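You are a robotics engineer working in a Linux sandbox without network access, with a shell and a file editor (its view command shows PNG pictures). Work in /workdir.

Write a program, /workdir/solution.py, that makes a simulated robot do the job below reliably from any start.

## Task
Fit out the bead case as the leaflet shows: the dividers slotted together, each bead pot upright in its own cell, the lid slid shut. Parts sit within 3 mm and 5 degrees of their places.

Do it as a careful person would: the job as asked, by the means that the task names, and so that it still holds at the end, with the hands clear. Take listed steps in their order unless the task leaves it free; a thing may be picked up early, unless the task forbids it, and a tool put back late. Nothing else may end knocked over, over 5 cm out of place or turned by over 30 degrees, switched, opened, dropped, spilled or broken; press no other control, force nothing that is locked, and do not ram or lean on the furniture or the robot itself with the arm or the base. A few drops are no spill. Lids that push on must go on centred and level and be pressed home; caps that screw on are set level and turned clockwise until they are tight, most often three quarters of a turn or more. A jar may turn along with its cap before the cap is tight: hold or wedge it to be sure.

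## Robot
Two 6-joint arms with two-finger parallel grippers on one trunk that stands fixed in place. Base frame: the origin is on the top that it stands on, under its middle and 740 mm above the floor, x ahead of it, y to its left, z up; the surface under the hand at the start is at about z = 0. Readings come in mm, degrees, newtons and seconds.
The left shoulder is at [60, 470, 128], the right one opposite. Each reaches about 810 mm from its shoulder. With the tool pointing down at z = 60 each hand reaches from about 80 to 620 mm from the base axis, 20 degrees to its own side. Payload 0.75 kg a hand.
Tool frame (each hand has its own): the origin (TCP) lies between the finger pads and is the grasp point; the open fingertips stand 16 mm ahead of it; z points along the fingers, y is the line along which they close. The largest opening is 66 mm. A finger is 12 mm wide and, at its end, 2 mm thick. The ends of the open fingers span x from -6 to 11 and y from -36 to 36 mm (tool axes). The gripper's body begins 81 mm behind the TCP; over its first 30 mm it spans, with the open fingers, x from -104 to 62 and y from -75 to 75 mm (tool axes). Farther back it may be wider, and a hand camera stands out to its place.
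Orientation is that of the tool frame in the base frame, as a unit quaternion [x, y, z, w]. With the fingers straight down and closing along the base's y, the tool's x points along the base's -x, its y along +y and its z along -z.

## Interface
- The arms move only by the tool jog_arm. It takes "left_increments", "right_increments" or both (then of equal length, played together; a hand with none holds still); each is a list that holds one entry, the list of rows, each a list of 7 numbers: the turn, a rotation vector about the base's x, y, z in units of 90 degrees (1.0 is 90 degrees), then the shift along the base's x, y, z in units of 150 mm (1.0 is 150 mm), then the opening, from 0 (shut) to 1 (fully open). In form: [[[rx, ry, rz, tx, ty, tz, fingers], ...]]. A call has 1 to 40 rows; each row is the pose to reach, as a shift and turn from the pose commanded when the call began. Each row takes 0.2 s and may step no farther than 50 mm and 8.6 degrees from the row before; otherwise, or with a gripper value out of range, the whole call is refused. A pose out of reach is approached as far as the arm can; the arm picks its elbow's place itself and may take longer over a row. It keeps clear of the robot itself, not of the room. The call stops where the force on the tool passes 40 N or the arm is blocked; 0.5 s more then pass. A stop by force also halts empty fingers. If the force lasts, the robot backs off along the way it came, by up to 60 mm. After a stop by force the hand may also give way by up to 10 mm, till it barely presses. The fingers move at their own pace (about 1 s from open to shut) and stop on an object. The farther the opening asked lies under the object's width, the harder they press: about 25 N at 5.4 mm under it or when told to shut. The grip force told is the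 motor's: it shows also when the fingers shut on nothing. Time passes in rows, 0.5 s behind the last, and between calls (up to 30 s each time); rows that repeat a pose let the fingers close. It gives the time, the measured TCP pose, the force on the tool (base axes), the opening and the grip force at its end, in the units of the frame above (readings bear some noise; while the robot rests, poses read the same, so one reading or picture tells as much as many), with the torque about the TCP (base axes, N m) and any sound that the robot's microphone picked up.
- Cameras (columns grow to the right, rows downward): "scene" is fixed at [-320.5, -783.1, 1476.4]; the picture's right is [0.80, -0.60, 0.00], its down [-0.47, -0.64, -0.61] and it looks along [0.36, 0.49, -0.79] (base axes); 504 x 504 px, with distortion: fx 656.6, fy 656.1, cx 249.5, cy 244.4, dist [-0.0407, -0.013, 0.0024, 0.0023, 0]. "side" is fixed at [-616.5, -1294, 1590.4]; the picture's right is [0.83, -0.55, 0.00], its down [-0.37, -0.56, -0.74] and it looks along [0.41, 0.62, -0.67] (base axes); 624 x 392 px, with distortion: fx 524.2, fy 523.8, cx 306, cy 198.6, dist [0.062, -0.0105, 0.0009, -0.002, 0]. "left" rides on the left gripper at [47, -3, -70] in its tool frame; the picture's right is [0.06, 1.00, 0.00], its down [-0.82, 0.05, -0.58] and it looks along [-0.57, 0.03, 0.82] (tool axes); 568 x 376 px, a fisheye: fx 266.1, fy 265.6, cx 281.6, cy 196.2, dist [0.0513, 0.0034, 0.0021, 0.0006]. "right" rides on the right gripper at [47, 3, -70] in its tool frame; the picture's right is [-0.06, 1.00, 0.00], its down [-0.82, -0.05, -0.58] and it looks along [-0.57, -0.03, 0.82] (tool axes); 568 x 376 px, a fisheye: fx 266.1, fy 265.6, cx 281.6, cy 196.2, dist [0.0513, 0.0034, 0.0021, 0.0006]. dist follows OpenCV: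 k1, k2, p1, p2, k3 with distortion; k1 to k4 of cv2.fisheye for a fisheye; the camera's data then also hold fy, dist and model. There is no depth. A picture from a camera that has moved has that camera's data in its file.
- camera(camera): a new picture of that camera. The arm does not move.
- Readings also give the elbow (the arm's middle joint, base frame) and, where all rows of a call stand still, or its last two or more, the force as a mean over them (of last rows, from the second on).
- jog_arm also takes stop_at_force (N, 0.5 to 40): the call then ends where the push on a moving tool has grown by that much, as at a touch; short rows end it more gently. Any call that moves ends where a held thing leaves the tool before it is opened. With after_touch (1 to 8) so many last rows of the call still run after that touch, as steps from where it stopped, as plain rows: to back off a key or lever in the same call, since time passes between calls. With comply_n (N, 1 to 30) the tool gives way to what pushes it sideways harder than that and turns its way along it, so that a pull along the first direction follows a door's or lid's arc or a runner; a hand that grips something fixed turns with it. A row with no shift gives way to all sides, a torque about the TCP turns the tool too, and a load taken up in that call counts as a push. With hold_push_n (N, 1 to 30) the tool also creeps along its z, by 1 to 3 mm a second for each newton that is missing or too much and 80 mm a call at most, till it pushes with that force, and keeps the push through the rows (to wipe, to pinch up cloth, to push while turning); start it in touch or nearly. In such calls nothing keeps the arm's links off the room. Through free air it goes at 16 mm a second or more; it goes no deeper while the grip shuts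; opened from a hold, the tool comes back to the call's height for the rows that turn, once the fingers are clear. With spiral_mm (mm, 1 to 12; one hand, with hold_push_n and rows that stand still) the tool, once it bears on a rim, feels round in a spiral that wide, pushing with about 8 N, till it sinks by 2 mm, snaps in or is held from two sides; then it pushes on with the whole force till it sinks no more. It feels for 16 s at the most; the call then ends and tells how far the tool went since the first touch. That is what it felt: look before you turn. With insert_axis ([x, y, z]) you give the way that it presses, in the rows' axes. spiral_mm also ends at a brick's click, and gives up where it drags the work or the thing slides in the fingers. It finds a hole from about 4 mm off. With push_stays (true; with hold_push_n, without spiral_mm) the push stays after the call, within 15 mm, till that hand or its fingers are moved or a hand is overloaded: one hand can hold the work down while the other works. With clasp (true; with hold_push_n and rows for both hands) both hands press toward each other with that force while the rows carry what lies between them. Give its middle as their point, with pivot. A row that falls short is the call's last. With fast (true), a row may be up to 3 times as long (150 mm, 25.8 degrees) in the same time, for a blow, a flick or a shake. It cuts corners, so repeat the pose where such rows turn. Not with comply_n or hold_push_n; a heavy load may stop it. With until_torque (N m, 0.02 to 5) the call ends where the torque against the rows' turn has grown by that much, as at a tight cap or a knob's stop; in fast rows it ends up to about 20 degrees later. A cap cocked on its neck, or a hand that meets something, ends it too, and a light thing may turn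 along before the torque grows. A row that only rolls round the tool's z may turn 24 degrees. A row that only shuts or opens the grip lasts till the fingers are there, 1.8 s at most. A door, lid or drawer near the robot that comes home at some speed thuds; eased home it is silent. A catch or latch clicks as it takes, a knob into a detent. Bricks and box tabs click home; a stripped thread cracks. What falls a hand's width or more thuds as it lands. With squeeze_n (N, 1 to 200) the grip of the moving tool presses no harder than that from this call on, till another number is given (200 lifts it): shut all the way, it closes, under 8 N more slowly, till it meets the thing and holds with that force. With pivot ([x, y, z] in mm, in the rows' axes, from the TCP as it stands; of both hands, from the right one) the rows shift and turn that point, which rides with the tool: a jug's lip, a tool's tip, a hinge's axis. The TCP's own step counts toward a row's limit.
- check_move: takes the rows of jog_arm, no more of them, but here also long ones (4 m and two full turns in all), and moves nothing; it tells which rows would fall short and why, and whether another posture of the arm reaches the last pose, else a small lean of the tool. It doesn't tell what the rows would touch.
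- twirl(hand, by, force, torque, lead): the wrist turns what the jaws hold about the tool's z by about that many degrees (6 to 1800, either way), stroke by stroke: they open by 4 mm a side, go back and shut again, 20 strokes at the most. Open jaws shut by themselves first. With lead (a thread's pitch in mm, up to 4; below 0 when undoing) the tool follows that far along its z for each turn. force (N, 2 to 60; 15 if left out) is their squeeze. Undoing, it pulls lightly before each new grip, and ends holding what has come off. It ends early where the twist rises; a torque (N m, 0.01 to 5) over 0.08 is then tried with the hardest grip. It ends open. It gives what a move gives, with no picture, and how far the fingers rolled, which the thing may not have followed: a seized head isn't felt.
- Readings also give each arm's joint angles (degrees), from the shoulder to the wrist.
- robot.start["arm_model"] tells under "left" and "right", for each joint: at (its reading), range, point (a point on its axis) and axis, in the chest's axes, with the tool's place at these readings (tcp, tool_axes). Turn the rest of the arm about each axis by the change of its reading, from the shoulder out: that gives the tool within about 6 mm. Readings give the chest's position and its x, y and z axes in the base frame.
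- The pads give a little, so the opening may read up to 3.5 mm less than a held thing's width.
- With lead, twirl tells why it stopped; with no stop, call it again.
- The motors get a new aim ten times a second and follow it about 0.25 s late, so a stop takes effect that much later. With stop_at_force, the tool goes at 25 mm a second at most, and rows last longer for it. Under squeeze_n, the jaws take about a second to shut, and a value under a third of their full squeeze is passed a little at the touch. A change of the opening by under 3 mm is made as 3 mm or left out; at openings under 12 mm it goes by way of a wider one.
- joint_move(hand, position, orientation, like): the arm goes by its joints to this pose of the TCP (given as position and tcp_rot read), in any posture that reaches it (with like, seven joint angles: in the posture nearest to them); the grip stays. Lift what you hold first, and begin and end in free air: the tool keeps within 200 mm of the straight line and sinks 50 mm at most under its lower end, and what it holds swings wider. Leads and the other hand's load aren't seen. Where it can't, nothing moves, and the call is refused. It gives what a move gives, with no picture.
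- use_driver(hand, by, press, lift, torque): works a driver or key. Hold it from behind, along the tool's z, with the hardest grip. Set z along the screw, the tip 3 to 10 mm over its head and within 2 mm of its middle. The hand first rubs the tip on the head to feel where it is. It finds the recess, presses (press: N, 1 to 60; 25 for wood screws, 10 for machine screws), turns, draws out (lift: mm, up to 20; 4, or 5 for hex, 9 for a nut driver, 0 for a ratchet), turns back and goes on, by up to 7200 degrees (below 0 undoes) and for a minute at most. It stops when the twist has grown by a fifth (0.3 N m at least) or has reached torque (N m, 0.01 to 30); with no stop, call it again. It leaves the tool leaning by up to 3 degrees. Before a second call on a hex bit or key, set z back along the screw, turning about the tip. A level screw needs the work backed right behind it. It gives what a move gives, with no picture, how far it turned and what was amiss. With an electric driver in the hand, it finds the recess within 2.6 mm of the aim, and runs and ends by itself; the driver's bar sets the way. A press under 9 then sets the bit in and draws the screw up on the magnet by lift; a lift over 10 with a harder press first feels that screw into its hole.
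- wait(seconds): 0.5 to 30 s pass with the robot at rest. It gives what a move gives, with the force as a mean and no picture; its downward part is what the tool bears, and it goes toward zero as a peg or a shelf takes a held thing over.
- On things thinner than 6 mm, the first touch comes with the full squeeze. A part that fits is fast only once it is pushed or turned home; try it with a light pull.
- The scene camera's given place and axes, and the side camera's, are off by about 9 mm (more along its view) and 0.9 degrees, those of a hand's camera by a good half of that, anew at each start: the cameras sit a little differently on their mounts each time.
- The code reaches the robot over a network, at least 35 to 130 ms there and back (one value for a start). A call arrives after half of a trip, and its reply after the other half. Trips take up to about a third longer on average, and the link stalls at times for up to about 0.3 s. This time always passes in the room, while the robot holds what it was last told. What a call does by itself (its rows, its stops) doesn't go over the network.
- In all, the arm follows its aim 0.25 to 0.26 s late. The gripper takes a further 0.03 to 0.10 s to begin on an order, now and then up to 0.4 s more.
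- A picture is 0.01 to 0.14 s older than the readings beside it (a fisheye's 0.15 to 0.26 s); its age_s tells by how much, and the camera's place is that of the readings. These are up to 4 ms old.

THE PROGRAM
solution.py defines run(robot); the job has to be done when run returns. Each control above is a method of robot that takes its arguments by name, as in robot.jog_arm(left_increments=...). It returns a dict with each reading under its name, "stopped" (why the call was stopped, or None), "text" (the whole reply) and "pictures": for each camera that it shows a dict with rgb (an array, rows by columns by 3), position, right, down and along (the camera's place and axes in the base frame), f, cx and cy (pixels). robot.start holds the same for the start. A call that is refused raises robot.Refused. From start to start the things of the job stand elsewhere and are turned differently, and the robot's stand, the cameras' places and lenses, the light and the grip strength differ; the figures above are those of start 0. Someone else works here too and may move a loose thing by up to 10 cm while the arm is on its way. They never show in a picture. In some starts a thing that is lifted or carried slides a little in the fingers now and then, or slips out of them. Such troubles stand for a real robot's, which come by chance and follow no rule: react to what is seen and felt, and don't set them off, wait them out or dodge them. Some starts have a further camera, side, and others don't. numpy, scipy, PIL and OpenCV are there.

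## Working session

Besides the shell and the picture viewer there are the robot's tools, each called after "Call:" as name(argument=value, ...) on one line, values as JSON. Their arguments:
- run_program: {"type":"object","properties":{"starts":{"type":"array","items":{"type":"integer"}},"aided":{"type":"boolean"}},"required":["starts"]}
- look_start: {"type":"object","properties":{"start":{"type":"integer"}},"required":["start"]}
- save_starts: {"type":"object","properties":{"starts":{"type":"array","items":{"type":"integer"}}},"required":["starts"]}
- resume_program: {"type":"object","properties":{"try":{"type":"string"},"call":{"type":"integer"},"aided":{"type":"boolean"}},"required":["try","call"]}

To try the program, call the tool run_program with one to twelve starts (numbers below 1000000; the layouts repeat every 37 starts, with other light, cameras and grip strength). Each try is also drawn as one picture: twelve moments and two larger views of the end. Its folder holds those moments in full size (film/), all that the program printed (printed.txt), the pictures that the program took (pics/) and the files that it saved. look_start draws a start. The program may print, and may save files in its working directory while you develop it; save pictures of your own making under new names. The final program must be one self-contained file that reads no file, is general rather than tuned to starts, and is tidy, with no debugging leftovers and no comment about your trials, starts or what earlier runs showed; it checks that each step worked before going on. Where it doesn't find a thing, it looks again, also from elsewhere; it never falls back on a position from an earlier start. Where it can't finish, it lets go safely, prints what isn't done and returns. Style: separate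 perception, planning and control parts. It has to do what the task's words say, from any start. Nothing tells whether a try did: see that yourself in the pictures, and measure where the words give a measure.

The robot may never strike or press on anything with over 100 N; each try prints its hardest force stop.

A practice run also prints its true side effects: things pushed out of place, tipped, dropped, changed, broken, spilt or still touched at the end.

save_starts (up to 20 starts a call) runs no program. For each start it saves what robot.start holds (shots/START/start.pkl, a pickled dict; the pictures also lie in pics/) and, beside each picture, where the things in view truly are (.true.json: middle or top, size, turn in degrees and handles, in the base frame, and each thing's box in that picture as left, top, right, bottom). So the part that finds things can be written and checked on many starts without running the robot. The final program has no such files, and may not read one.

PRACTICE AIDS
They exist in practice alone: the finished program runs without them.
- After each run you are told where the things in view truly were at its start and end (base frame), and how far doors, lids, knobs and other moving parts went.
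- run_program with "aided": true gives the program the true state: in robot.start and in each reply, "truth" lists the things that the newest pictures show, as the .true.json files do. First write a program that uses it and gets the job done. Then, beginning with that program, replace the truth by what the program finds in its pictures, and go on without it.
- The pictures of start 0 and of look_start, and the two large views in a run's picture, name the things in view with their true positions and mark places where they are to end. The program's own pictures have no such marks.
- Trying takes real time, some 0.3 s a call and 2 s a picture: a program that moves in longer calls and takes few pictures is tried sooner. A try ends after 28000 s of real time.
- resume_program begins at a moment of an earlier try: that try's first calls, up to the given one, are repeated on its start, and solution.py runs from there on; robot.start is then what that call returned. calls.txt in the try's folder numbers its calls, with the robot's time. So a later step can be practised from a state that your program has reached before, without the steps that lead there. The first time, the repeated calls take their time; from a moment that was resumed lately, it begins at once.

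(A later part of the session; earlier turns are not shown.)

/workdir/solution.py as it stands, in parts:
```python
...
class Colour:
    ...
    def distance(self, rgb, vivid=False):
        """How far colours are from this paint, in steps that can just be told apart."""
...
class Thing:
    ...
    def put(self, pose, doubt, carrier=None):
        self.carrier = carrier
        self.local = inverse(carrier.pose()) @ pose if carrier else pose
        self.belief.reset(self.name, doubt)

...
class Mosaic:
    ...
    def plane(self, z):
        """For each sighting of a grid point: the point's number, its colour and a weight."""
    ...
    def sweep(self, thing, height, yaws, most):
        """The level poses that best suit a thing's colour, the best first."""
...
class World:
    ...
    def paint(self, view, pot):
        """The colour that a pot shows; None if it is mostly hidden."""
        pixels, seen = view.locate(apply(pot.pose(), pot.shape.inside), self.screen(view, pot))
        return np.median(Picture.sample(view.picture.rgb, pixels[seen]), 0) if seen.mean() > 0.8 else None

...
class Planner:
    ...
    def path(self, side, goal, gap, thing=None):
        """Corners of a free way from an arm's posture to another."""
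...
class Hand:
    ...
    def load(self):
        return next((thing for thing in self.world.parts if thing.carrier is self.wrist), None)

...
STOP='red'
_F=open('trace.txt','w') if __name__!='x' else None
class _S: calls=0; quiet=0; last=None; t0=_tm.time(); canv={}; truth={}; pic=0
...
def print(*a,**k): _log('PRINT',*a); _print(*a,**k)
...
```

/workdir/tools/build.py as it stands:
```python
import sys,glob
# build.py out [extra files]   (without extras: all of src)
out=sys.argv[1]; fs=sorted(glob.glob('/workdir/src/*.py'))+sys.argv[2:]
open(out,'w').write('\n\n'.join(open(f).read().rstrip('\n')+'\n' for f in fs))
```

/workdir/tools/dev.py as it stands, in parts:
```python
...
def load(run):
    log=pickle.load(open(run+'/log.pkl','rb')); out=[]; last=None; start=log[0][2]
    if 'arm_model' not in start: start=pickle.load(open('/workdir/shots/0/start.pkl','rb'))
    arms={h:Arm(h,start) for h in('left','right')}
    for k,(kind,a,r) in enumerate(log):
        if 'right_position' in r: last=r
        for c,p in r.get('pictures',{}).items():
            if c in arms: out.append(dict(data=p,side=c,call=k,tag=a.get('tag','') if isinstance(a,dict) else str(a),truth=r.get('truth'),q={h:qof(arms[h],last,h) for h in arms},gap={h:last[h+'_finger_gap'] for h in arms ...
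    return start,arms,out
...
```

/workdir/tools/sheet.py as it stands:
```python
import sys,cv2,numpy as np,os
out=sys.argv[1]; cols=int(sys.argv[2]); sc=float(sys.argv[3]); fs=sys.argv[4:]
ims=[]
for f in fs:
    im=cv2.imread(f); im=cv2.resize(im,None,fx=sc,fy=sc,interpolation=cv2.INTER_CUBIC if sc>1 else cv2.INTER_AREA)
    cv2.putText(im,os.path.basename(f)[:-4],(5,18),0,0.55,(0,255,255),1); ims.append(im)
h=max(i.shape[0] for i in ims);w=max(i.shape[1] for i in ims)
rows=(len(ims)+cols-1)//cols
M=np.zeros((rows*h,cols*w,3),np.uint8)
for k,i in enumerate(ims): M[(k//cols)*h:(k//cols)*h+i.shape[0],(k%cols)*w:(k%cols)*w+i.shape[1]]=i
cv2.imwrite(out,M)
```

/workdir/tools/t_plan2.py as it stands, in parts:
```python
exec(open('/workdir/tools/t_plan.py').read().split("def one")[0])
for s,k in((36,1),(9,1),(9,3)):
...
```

```bash
cd /workdir && head -12 runs/013_start8/calls.txt | cut -c1-160; tail -2 runs/013_start8/calls.txt | cut -c1-160; cat runs/013_start8/pics/007_right.json | head -c 700; echo; du -sh runs/013_start8; df -h /workdir | tail -1; python3 tools/sheet.py view/a.png 3 1 runs/013_start8/pics/{051,077,081,085,110,119}_left.png
```

```text
1 1.0 s joint_move
2 3.9 s jog_arm
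3 4.7 s joint_move
4 8.9 s jog_arm
5 13.5 s jog_arm
6 13.6 s camera
7 17.5 s jog_arm
8 17.6 s camera
9 26.7 s jog_arm
10 26.8 s camera
11 31.5 s jog_arm
12 31.6 s camera
98 371.7 s camera
99 385.4 s jog_arm
{"position": [240.8, -39.9, 344.5], "right": [0.056, 0.9984, -0.0001], "down": [0.8158, -0.0458, 0.5765], "along": [0.5756, -0.0324, -0.8171], "f": 266.1, "cx": 281.6, "cy": 196.2, "fy": 265.6, "dist": [0.0513, 0.0034, 0.0021, 0.0006], "model": "fisheye", "age_s": 0.187}
21M	runs/013_start8
/dev/vda        252G  2.6G   79G   4% /
```

View /workdir/view/a.png

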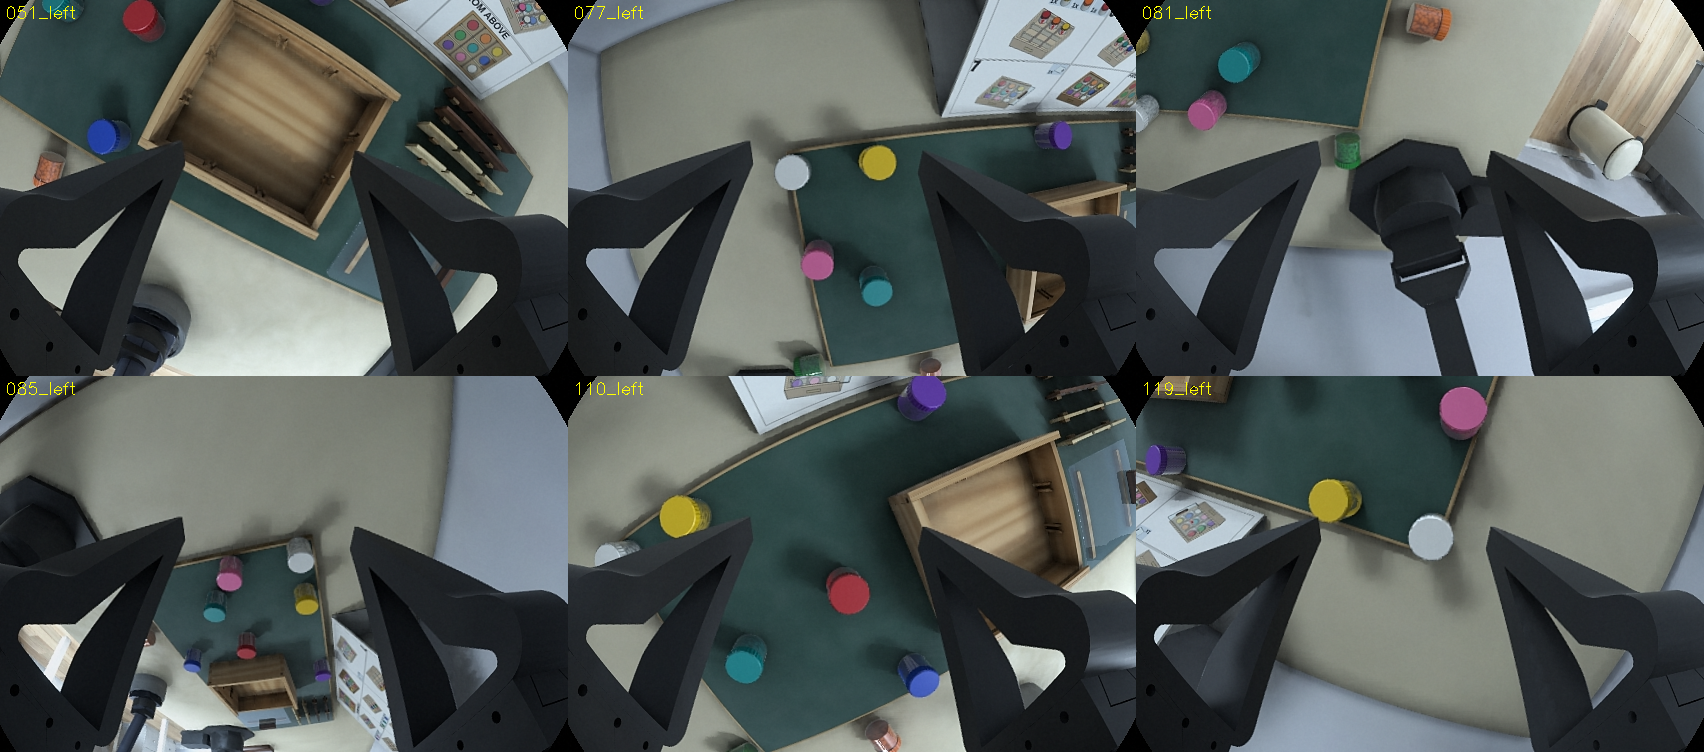

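```bash
cd /workdir && cat > tools/replay.py <<'E'
"""replay(run, upto): re-runs the run's own solution.py offline on the logged replies; returns (module globals, job) when call `upto` is reached."""
import glob,pickle,json,os,sys,cv2,numpy as np,tempfile
class Halt(BaseException): pass
class Fake:
    class Refused(Exception): pass
    def __init__(s,run,upto):
        s.log=pickle.load(open(run+'/log.pkl','rb')); s.start=s.log[0][2]; s.k=0; s.upto=upto
        s.pics=[f for f in sorted(glob.glob(run+'/pics/*.png'),key=lambda f:int(os.path.basename(f).split('_')[0])) if not os.path.basename(f).startswith('000')]
    def __getattr__(s,n):
        def f(**k):
            s.k+=1
            if s.k>s.upto or s.k>=len(s.log): raise Halt
            name,args,r=s.log[s.k]; assert name==n,(s.k,name,n)
            if n=='camera':
                p=s.pics.pop(0); d=json.load(open(p[:-3]+'json')); d['rgb']=cv2.imread(p)[:,:,::-1].copy(); r=dict(r,pictures={k['camera']:d})
            return r
        return f
def replay(run,upto=10**9,patch=None):
    run=os.path.abspath(run); os.chdir(tempfile.mkdtemp()); G={'__name__':'sol'}; exec(compile(open(run+'/solution.py').read(),run+'/solution.py','exec'),G); jobs=[]
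    init=G['Job'].__init__
    def i(s,r): jobs.append(s); init(s,r)
    G['Job'].__init__=i
    if patch: patch(G)
    try: G['run'](Fake(run,upto))
    except Halt: pass
    os.chdir('/workdir'); return G,jobs[0]
E
cat > /tmp/a.py <<'E'
import sys; sys.path.insert(0,'/workdir/tools'); from replay import *
def patch(G):
    W=G['World']; f=W.find
    def find(w,things,views,region):
        m=G['Mosaic'](w,views,region,3.5); t=w.pots[4]
        print([p[:3,3] for p in m.sweep(t,24,[0],6)])
        t.put(G['shift'](313,280,32),np.ones(6)); 
        for v in views:
            p=w.paint(v,t)
            if p is not None: print(p.round(),[round(float(x.colour.distance(p)),1) for x in w.pots], t.colour.distance(p,True).round(1),np.round(G['tint_of'](p),2))
        n,c,_=m.plane(24); d=t.colour.distance(c); print(np.percentile(d,[1,5,10,20,30]),np.percentile(t.colour.distance(c,True),[1,5,10,20,30]))
        raise Halt
    W.find=find
replay('runs/013_start8',patch=patch)
E
python3 /tmp/a.py
```

```text
[array([199.69034812,  84.5052208 ,  24.        ]), array([196.19034812, -79.9947792 ,  24.        ]), array([199.69034812, -27.4947792 ,  24.        ]), array([199.69034812,  60.0052208 ,  24.        ]), array([199.69034812, -55.4947792 ,  24.        ]), array([199.69034812,  -2.9947792 ,  24.        ])]
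[24. 90. 93.] [14.5, 14.6, 14.0, 5.8, 0.3, 6.3, 12.3, 15.8, 18.4] 0.3 [-0.28 -0.15]
[26. 88. 90.] [14.0, 14.0, 13.3, 5.5, 0.1, 6.3, 11.8, 15.1, 17.3] 0.1 [-0.27 -0.14]
[25. 78. 81.] [13.4, 13.4, 12.8, 5.5, 0.3, 5.9, 11.0, 14.3, 16.2] 0.4 [-0.24 -0.14]
[33. 89. 91.] [13.0, 12.9, 12.2, 5.2, 0.1, 5.9, 10.5, 13.7, 15.2] 0.6 [-0.23 -0.12]
[ 32. 123. 124.] [15.0, 15.0, 14.4, 5.7, 0.1, 6.7, 12.9, 16.3, 19.2] 0.1 [-0.3  -0.15]
[ 28. 102. 103.] [14.4, 14.4, 13.8, 5.5, 0.0, 6.6, 12.3, 15.6, 18.2] 0.0 [-0.28 -0.14]
[ 32. 101. 102.] [13.8, 13.8, 13.1, 5.4, 0.1, 6.2, 11.5, 14.8, 16.9] 0.1 [-0.26 -0.14]
[ 53. 127. 129.] [12.5, 12.4, 11.7, 5.1, 0.1, 5.7, 9.9, 13.1, 14.2] 1.0 [-0.22 -0.12]
[ 29. 111. 113.] [14.8, 14.8, 14.2, 5.6, 0.1, 6.6, 12.7, 16.1, 18.9] 0.1 [-0.29 -0.15]
[33. 63. 63.] [10.5, 10.4, 9.6, 4.2, 0.1, 4.7, 7.7, 10.4, 10.2] 2.5 [-0.16 -0.08]
[0.48790516 0.79370485 0.97965564 1.47433809 2.87778155] [4.00070473 4.27980109 4.45575293 4.8365064  5.62627443]
real 40 cpu 40 calls 64
```

```bash
cd /workdir; wc -l src/*.py; cat tools/mk.sh
```

```text
   17 src/00_head.py
   74 src/10_geometry.py
   79 src/20_arm.py
  250 src/30_parts.py
  192 src/40_vision.py
  148 src/45_belief.py
  306 src/50_world.py
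  282 src/55_planner.py
  177 src/60_control.py
  172 src/70_scout.py
  174 src/80_job.py
 1871 total
#!/bin/bash
# mk.sh [STOP name|-] [RESUME state file]
cd /workdir; python3 tools/build.py solution.py exp/debug.py $EXTRA
[ -n "$1" ] && [ "$1" != "-" ] && sed -i "s|^STOP=None|STOP='$1'|" solution.py
[ -n "$2" ] && sed -i "s|^RESUME=None|RESUME='$2'|" solution.py
python3 -m py_compile solution.py && wc -l solution.py
```

```bash
cd /workdir; cat src/00_head.py src/10_geometry.py src/20_arm.py src/30_parts.py
```

```text
"""Fit out the bead case: slot the dividers in, set the nine pots, slide the lid shut.

Parts of this file: geometry, models, perception, planning, control, the job.
Lengths are in mm and angles in degrees. Poses are 4 x 4 matrices in a world frame
that is level with the table and lies close to the robot's base frame.
"""
import copy
import functools
import heapq
import itertools
import math
from dataclasses import dataclass

import cv2
import numpy as np
from scipy.spatial import cKDTree
from scipy.spatial.transform import Rotation
# ======================================================================================
# Geometry
# ======================================================================================


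class Trouble(Exception):
    """A step did not go as planned."""


def shift(x=0.0, y=0.0, z=0.0):
    pose = np.eye(4)
    pose[:3, 3] = x, y, z
    return pose


def twist(v):
    """The pose for a rotation vector v[:3] and a shift v[3:]."""
    pose = shift(*v[3:])
    pose[:3, :3] = cv2.Rodrigues(np.radians(np.array(v[:3], float)))[0]
    return pose


def untwist(pose):
    r = pose[:3, :3]
    sine = np.array([r[2, 1] - r[1, 2], r[0, 2] - r[2, 0], r[1, 0] - r[0, 1]]) / 2
    size, cosine = math.sqrt(sine @ sine), (r.trace() - 1) / 2
    if cosine < -0.9:
        return np.r_[Rotation.from_matrix(r).as_rotvec(degrees=True), pose[:3, 3]]
    scale = math.atan2(size, cosine) / size if size > 1e-9 else 1.0
    return np.concatenate([np.degrees(sine * scale), pose[:3, 3]])


def turn(x=0.0, y=0.0, z=0.0):
    return twist((x, y, z, 0, 0, 0))


def inverse(pose):
    result = np.eye(4)
    result[:3, :3] = pose[:3, :3].T
    result[:3, 3] = -pose[:3, :3].T @ pose[:3, 3]
    return result


def apply(pose, points):
    return np.asarray(points, float) @ pose[:3, :3].T + pose[:3, 3]


def unit(v):
    return v / (np.linalg.norm(v, axis=-1, keepdims=True) + 1e-12)


def between(a, b, share):
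    """The pose that lies a share of the straight way from a to b."""
    return a @ twist(untwist(inverse(a) @ b) * share)


def apart(a, b):
    """Distance and angle between two poses."""
    v = untwist(inverse(a) @ b)
    return float(np.linalg.norm(v[3:])), float(np.linalg.norm(v[:3]))


def heading(pose):
    return math.degrees(math.atan2(pose[1, 0], pose[0, 0]))


def lean(pose):
    """The angle between a pose's z axis and the vertical."""
    return math.degrees(math.acos(np.clip(pose[2, 2], -1, 1)))


def downward(yaw=0.0, pitch=0.0, roll=0.0):
    """A tool that points down; at yaw 0 it closes along y and its camera looks along +x."""
    return turn(z=yaw) @ turn(y=180 + pitch) @ turn(x=roll)
# ======================================================================================
# Models: the arm
# ======================================================================================

JOINTS = [0, 1, 3, 4, 5, 6]
UPPER_ARM = (59.55, 300.0)
FOREARM = 300.0
WRIST_TO_TCP = 199.75
FULL_GAP = 66.0


def about_y(angle):
    c, s = math.cos(angle), math.sin(angle)
    return np.array([[c, 0, s], [0, 1, 0], [-s, 0, c]])


def about_z(angle):
    c, s = math.cos(angle), math.sin(angle)
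    return np.array([[c, -s, 0], [s, c, 0], [0, 0, 1]])


class Arm:
    """Nominal kinematics of one arm, in the base frame."""

    def __init__(self, side, start):
        self.side, model = side, start["arm_model"][side]
        self.shoulder = np.add(model["point"][1], start["chest position"])
        self.limits = np.array(model["range"])[JOINTS]
        self.sign = math.copysign(1, model["axis"][0][2])

    def links(self, q):
        """Elbow, wrist, the forearm's rotation and the tool's pose."""
        a = np.radians(q)
        upper = about_z(self.sign * a[0]) @ about_y(a[1])
        fore = upper @ about_y(a[2])
        elbow = self.shoulder + upper @ (UPPER_ARM[0], 0, UPPER_ARM[1])
        wrist = elbow + FOREARM * fore[:, 2]
        tool = np.eye(4)
        tool[:3, :3] = fore @ about_z(self.sign * a[3]) @ about_y(a[4]) @ about_z(self.sign * a[5])
        tool[:3, 3] = wrist + WRIST_TO_TCP * tool[:3, 2]
        return elbow, wrist, fore, tool

    def forward(self, q):
        return self.links(q)[3]

    def joints(self, reply):
        """The joint angles of a reply, refined by its finer reading of the tool's position."""
        q = np.array(reply[self.side + "_joint angles"])[JOINTS]
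        here = self.forward(q)[:3, 3]
        slopes = np.array([self.forward(q + d)[:3, 3] - here for d in np.eye(6) * 0.01]).T / 0.01
        return q + slopes.T @ np.linalg.solve(slopes @ slopes.T + 4 * np.eye(3), reply[self.side + "_position"] - here)

    def solve(self, tool):
        """Joint angles with the elbow up and the wrist unflipped; None if out of reach."""
        x, y, z = tool[:3, 3] - WRIST_TO_TCP * tool[:3, 2] - self.shoulder
        upper, kink = math.hypot(*UPPER_ARM), math.atan2(*UPPER_ARM)
        cosine = (x * x + y * y + z * z - upper ** 2 - FOREARM ** 2) / (2 * upper * FOREARM)
        if abs(cosine) >= 1:
            return None
        bend, swing = math.acos(cosine), math.atan2(y, x)
        lift = (math.atan2(math.hypot(x, y), z) - kink
                - math.atan2(FOREARM * math.sin(bend), upper + FOREARM * cosine))
        m = (about_z(swing) @ about_y(lift + bend + kink)).T @ tool[:3, :3]
        return np.degrees([self.sign * swing, lift, bend + kink,
                           self.sign * math.atan2(m[1, 2], m[0, 2]),
                           math.acos(np.clip(m[2, 2], -1, 1)),
                           self.sign * math.atan2(m[2, 1], -m[2, 0])])

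    def loads(self, q):
        """Rough moments of the arm's own weight about its joints, in N m."""
        elbow, wrist, fore, tool = self.links(q)
        hand = wrist + 90 * tool[:3, 2]
        out = about_z(math.radians(self.sign * q[0]))[:, 0]
        bend_axis = (fore @ about_z(math.radians(self.sign * q[3])))[:, 1]
        at_wrist = np.array([wrist[1] - hand[1], hand[0] - wrist[0], 0]) * 9
        at_elbow = (9 * (hand - elbow) + 4 * (wrist - elbow)) @ out
        at_shoulder = at_elbow + 21 * (elbow - self.shoulder) @ out
        return np.array([0, at_shoulder, at_elbow, self.sign * at_wrist @ fore[:, 2],
                         at_wrist @ bend_axis, 0]) / 1000
# ======================================================================================
# Models: the parts, each in its own frame with z up
# ======================================================================================

TIP = np.array([2.6, 0.0, 15.7])
HAND_BODY = [(-45, 24, -75, 75, -125, -81), (24, 62, -24, 24, -111, -58), (-108, -45, -28, 28, -150, -100),
             (-28, 28, -42, 42, -215, -125)]


def loop(corners):
    return list(zip(corners, corners[1:] + corners[:1]))


def frame(x0, x1, y0, y1, z):
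    return loop([(x0, y0, z), (x1, y0, z), (x1, y1, z), (x0, y1, z)])


def outline(x0, x1, y0, y1, z0, z1):
    posts = [((x, y, z0), (x, y, z1)) for x in (x0, x1) for y in (y0, y1)]
    return frame(x0, x1, y0, y1, z0) + frame(x0, x1, y0, y1, z1) + posts


def lattice(xs, ys, zs):
    return np.array(list(itertools.product(xs, ys, zs)), float)


def circle(count):
    angles = np.arange(count) * 2 * math.pi / count
    return np.c_[np.cos(angles), np.sin(angles), 0 * angles]


def hidden(points, eye, boxes, skin=0.3):
    """Which points lie behind one of the boxes (x0, x1, y0, y1, z0, z1), seen from eye."""
    if not len(boxes):
        return np.zeros(len(points), bool)
    rays = points - eye
    rays = np.where(np.abs(rays) < 1e-6, 1e-6, rays)[:, None]
    a, b = (boxes[:, 0::2] + skin - eye) / rays, (boxes[:, 1::2] - skin - eye) / rays
    enter, leave = np.minimum(a, b).max(2), np.maximum(a, b).min(2)
    return ((enter < leave) & (leave > 0) & (enter < 0.999)).any(1)


class Solid:
    """Opaque and clear boxes; their corners are rounded about the z axis."""

    def __init__(self, boxes, rounding=0.0, clear=()):
        self.boxes = np.array(boxes, float).reshape(-1, 6)
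        self.solid, self.rounding = np.array([*boxes, *clear], float).reshape(-1, 6), rounding
        low, high = self.solid[:, 0::2].min(0, initial=0), self.solid[:, 1::2].max(0, initial=0)
        self.middle, self.radius = (low + high) / 2, np.linalg.norm(high - low) / 2
        self.slim = high[0] - low[0] < 10

    def hides(self, points, eye, margin):
        return hidden(points, eye, self.boxes, -margin)


def post(radius, low, high):
    return Solid([(-radius, radius, -radius, radius, low, high)], radius)


class Solids:
    """Placed solids, ready for measuring distances to them."""

    def __init__(self, placed):
        prisms = [(inverse(pose @ shift(*(box[0::2] + box[1::2]) / 2))[:3], (box[1::2] - box[0::2]) / 2, solid.rounding)
                  for pose, solid in placed for box in solid.solid]
        self.frames, self.halves, self.roundings = map(np.array, zip(*prisms))

    def distances(self, points, which=slice(None)):
        frames, roundings = self.frames[which], self.roundings[which, None]
        beyond = np.abs(frames[:, :, :3] @ points.T + frames[:, :, 3:]) - self.halves[which, :, None]
        x, y, z = beyond[:, 0] + roundings, beyond[:, 1] + roundings, beyond[:, 2]
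        flat = np.hypot(np.maximum(x, 0), np.maximum(y, 0)) + np.minimum(np.maximum(x, y), 0) - roundings
        return np.hypot(np.maximum(flat, 0), np.maximum(z, 0)) + np.minimum(np.maximum(flat, z), 0)

    def gap(self, points, most=60.0):
        """The least distance of the points to a solid; below zero inside one."""
        middle = points.mean(0)
        near = self.distances(middle[None])[:, 0] < most + np.linalg.norm(points - middle, axis=1).max()
        return float(self.distances(points, near).min(initial=most))


class Shape(Solid):
    """A solid with straight edges to look for, and points inside and around it."""

    def __init__(self, edges, boxes, inside=(), around=(), step=3.0, clear=()):
        super().__init__(boxes, clear=clear)
        self.inside, self.around = np.reshape(inside, (-1, 3)), np.reshape(around, (-1, 3))
        points, tangents, groups = [], [], []
        for group, (a, b) in enumerate(np.reshape(edges, (-1, 2, 3))):
            count = max(1, round(np.linalg.norm(b - a) / step))
            points += [a + (b - a) * (k + 0.5) / count for k in range(count)]
            tangents += [unit(b - a)] * count
            groups += [group] * count
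        self.points, self.tangents, self.groups = map(np.array, (points, tangents, groups))
        self.skin, self.least = self.points[::4], max(20, len(points) // 16)

    def contour(self, eye):
        seen = ~hidden(self.points, eye, self.boxes)
        return self.points[seen], self.tangents[seen], self.groups[seen]

    @staticmethod
    def painted(points):
        return np.ones(len(points), bool)


class PotShape(Solid):
    """A round pot with a slightly wider cap; the origin is its middle, z points to the cap."""
    HALF, CAP, BODY, NECK = 19.7, 17.8, 16.5, 10.2

    def __init__(self):
        super().__init__([(-18, 18, -18, 18, -20, 20)], 18.0)
        self.inside = lattice((-8, 0, 8), (-8, 0, 8), (0, 10))
        self.around, self.least = 38 * circle(16), 40
        self.skin = np.concatenate([18 * circle(12) + (0, 0, z) for z in (-20, 0, 20)])

    def contour(self, eye):
        out = circle(48)
        along, up = np.cross((0, 0, 1), out), np.array([0.0, 0.0, 1.0])
        points, tangents, groups = [], [], []
        rims = ((self.CAP, self.HALF, eye[2] > self.HALF), (self.CAP, self.NECK, False),
                (self.BODY, -self.HALF, eye[2] < -self.HALF))
        for k, (radius, z, face_shows) in enumerate(rims):
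            seen = (out @ eye > radius) | face_shows
            points += list(out[seen] * radius + up * z)
            tangents += list(along[seen])
            groups += list(4 * k + np.flatnonzero(seen) // 12)
        distance, bearing = math.hypot(*eye[:2]), math.atan2(eye[1], eye[0])
        walls = ((self.CAP, self.NECK, self.HALF), (self.BODY, -self.HALF, self.NECK))
        for k, ((radius, low, high), side) in enumerate(itertools.product(walls, (-1, 1))):
            if distance > 1.5 * radius:
                a = bearing + side * math.acos(radius / distance)
                heights = np.arange(low + 1.5, high, 2.5)
                points += [(radius * math.cos(a), radius * math.sin(a), z) for z in heights]
                tangents += [up] * len(heights)
                groups += [12 + k] * len(heights)
        points, tangents, groups = map(np.array, (points, tangents, groups))
        seen = ~self.pierces(points, eye, self.CAP - 0.2, self.NECK + 0.2, self.HALF - 0.2)
        return points[seen], tangents[seen], groups[seen]

    def painted(self, points):
        """Only the cap has the pot's colour; the body is clear."""
        return points[:, 2] >= self.NECK

    def hides(self, points, eye, margin):
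        return (self.pierces(points, eye, self.CAP + margin, self.NECK - margin, self.HALF + margin)
                | self.pierces(points, eye, self.BODY + margin, -self.HALF - margin, self.NECK))

    @staticmethod
    def pierces(points, eye, radius, low, high):
        rays = points - eye
        rise = np.where(np.abs(rays[:, 2]) < 1e-6, 1e-6, rays[:, 2])
        a, b = (low - eye[2]) / rise, (high - eye[2]) / rise
        enter, leave = np.maximum(np.minimum(a, b), 0), np.minimum(np.maximum(a, b), 0.999)
        nearest = np.clip(-rays[:, :2] @ eye[:2] / ((rays[:, :2] ** 2).sum(1) + 1e-9), enter, leave)
        return (enter < leave) & (np.linalg.norm(eye[:2] + nearest[:, None] * rays[:, :2], axis=1) < radius)


def case_shape(x_out=84.0, y_out=96.0, x_in=76.0, y_in=88.0, top=58.0, sill=48.0, lip=52.8, floor=5.2):
    """The origin is the middle of the underside; the lid enters over the sill at -y."""
    edges = [((x_out, -y_out, top), (x_out, y_out, top)), ((x_out, y_out, top), (-x_out, y_out, top)),
             ((-x_out, y_out, top), (-x_out, -y_out, top)), ((x_in, y_in, top), (-x_in, y_in, top))]
    edges += [((-x_in, y, sill), (x_in, y, sill)) for y in (-y_out, -y_in)]
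    edges += frame(-x_out, x_out, -y_out, y_out, 0) + frame(-x_in, x_in, -y_in, y_in, floor)
    boxes = [(-x_out, x_out, -y_out, y_out, 0, floor), (-x_out, x_out, y_in, y_out, 0, top),
             (-x_out, x_out, -y_out, -y_in, 0, sill)]
    for s in (-1, 1):
        edges += [((s * x_in, 10 - y_out, z), (s * x_in, y_in, z)) for z in (top, lip, sill)]
        edges += [((s * x_out, y, 0), (s * x_out, y, top)) for y in (-y_out, y_out)]
        wall, cheek = sorted((s * x_in, s * x_out)), sorted((s * (x_in + 4), s * x_out))
        boxes += [(*wall, -y_out, y_out, 0, sill), (*cheek, -y_out, y_out, 0, top),
                  (*wall, 3 - y_out, y_out, lip, top)]
    span = np.linspace(-1, 1, 7)
    inside = [*lattice((-80, 80), span * 90, (55,)), *lattice(span * 78, (-92,), (45,)),
              *lattice(span * 78, (92,), (55,)), *lattice((-50, 0, 50), (-60, 0, 60), (6,))]
    return Shape(edges, boxes, inside, step=4.0)


def divider_shape(length, notches=(), thick=2.0, high=14.0, notch=4.5):
    """A strip along y about its middle; notches are where its upper edge is cut."""
    half = length / 2
    stops = [-half, *[y + s * notch for y in notches for s in (-1, 1)], half]
    edges = [((-thick, y, high), (thick, y, high)) for y in (-half, half)]
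    for x in (-thick, thick):
        edges += [((x, a, high), (x, b, high)) for a, b in zip(stops[::2], stops[1::2])]
        edges += [((x, y, 2 - high), (x, y, high)) for y in (-half, half)]
        edges += [((x, 2 - half, -high), (x, half - 2, -high))]
    inside = lattice((0,), np.linspace(3 - half, half - 3, 14), (4, 12))
    around = [*lattice((0,), (-half - 12, -half - 6, half + 6, half + 12), (12,)),
              *lattice((-14, 14), (-half / 2, half / 2), (12,))]
    return Shape(edges, [(-thick, thick, -half, half, -high, high)], inside, around, step=2.5)


def lid_shape(wide=79.4, long=92.0, thick=3.2, reach=27.0, back=-81.6, front=-68.4, top=22.3):
    """The origin is the middle of the underside; the handle is at the -y end."""
    handle = (-reach, reach, back, front, thick, top)
    inside = lattice(np.linspace(-22, 22, 7), (back + 3, front - 3), (top - 2,))
    around = [*lattice((-38, -33, 33, 38), (-75,), (top - 2,)), *lattice((-20, 0, 20), (-100, -45), (top - 2,))]
    return Shape(outline(*handle) + frame(-wide, wide, -long, long, thick), [handle], inside, around, 2.5,
                 [(-wide, wide, -long, long, 0, thick)])


def board_shape(wide=160.0, long=400.0, rim=5.0):
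    """The origin is the middle of the top."""
    edges = frame(rim - wide, wide - rim, rim - long, long - rim, 0)
    xs, ys = np.linspace(-140, 140, 6), np.linspace(-380, 380, 14)
    inside = [*lattice((-148, 148), ys, (0,)), *lattice(xs, (-388, 388), (0,))]
    around = [*lattice((-170, 170), ys, (0,)), *lattice(xs, (-410, 410), (0,))]
    return Shape(edges, [(rim - wide, wide - rim, rim - long, long - rim, -0.7, 0)], inside, around, step=8.0)


def fingers_shape(gap):
    """The sharp edges of both fingers, in the tool's frame."""
    edges = []
    for s in (-1, 1):
        near, far = (7.6, s * gap / 2, 15.7), (-2.4, s * gap / 2, 15.7)
        edges += [(near, far), (far, (-27.8, s * (gap / 2 + 7.07), -54.0)),
                  ((7.6, s * (gap / 2 + 1.4), 15.7), (13.4, s * (gap / 2 + 15.1), -14.1))]
    return Shape(edges, [], step=1.5)


def hand_solid(gap):
    """The fingers, the gripper's body and its camera, in the tool's frame."""
    boxes = list(HAND_BODY)
    for s in (-1, 1):
        for low, high, thick, x0, x1 in ((6, 16, 6, -6, 9.5), (-8, 6, 12.5, -11, 12.5),
                                         (-26, -8, 21, -18, 17), (-81, -26, 48, -38, 20)):
            boxes.append((x0, x1, *sorted((s * gap / 2, s * (gap / 2 + thick))), low, high))
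    return Solid(boxes)


@functools.cache
def hand_skin(gap):
    """Points on the fingers and points on the gripper's body, in the tool's frame."""
    fingers = []
    for depth in (0, 3, 6, 10, 14, 17, 20, 24, 28, 33, 38, 44, 52, 62, 72, 84):
        inner, outer = 0.1 * depth, min(1.4 + 0.46 * depth + 0.6 * max(depth - 42, 0), 46)
        xs = np.linspace(-2.4 - 0.364 * depth, min(7.6 + 0.194 * depth, 20), 3)
        fingers += list(lattice(xs, [s * (gap / 2 + y) for s in (-1, 1) for y in (inner, outer)], [TIP[2] - depth]))
    body = [lattice(*(np.linspace(a, b, round((b - a) / 24) + 1) for a, b in np.reshape(box, (3, 2)))) for box in HAND_BODY]
    return np.array(fingers), np.concatenate(body)


def limb(a, b):
    """A pose at a whose z axis points to b."""
    along = unit(b - a)
    side = unit(np.cross((0.01, 0, 1), along))
    pose = shift(*a)
    pose[:3, :3] = np.c_[side, np.cross(along, side), along]
    return pose
```

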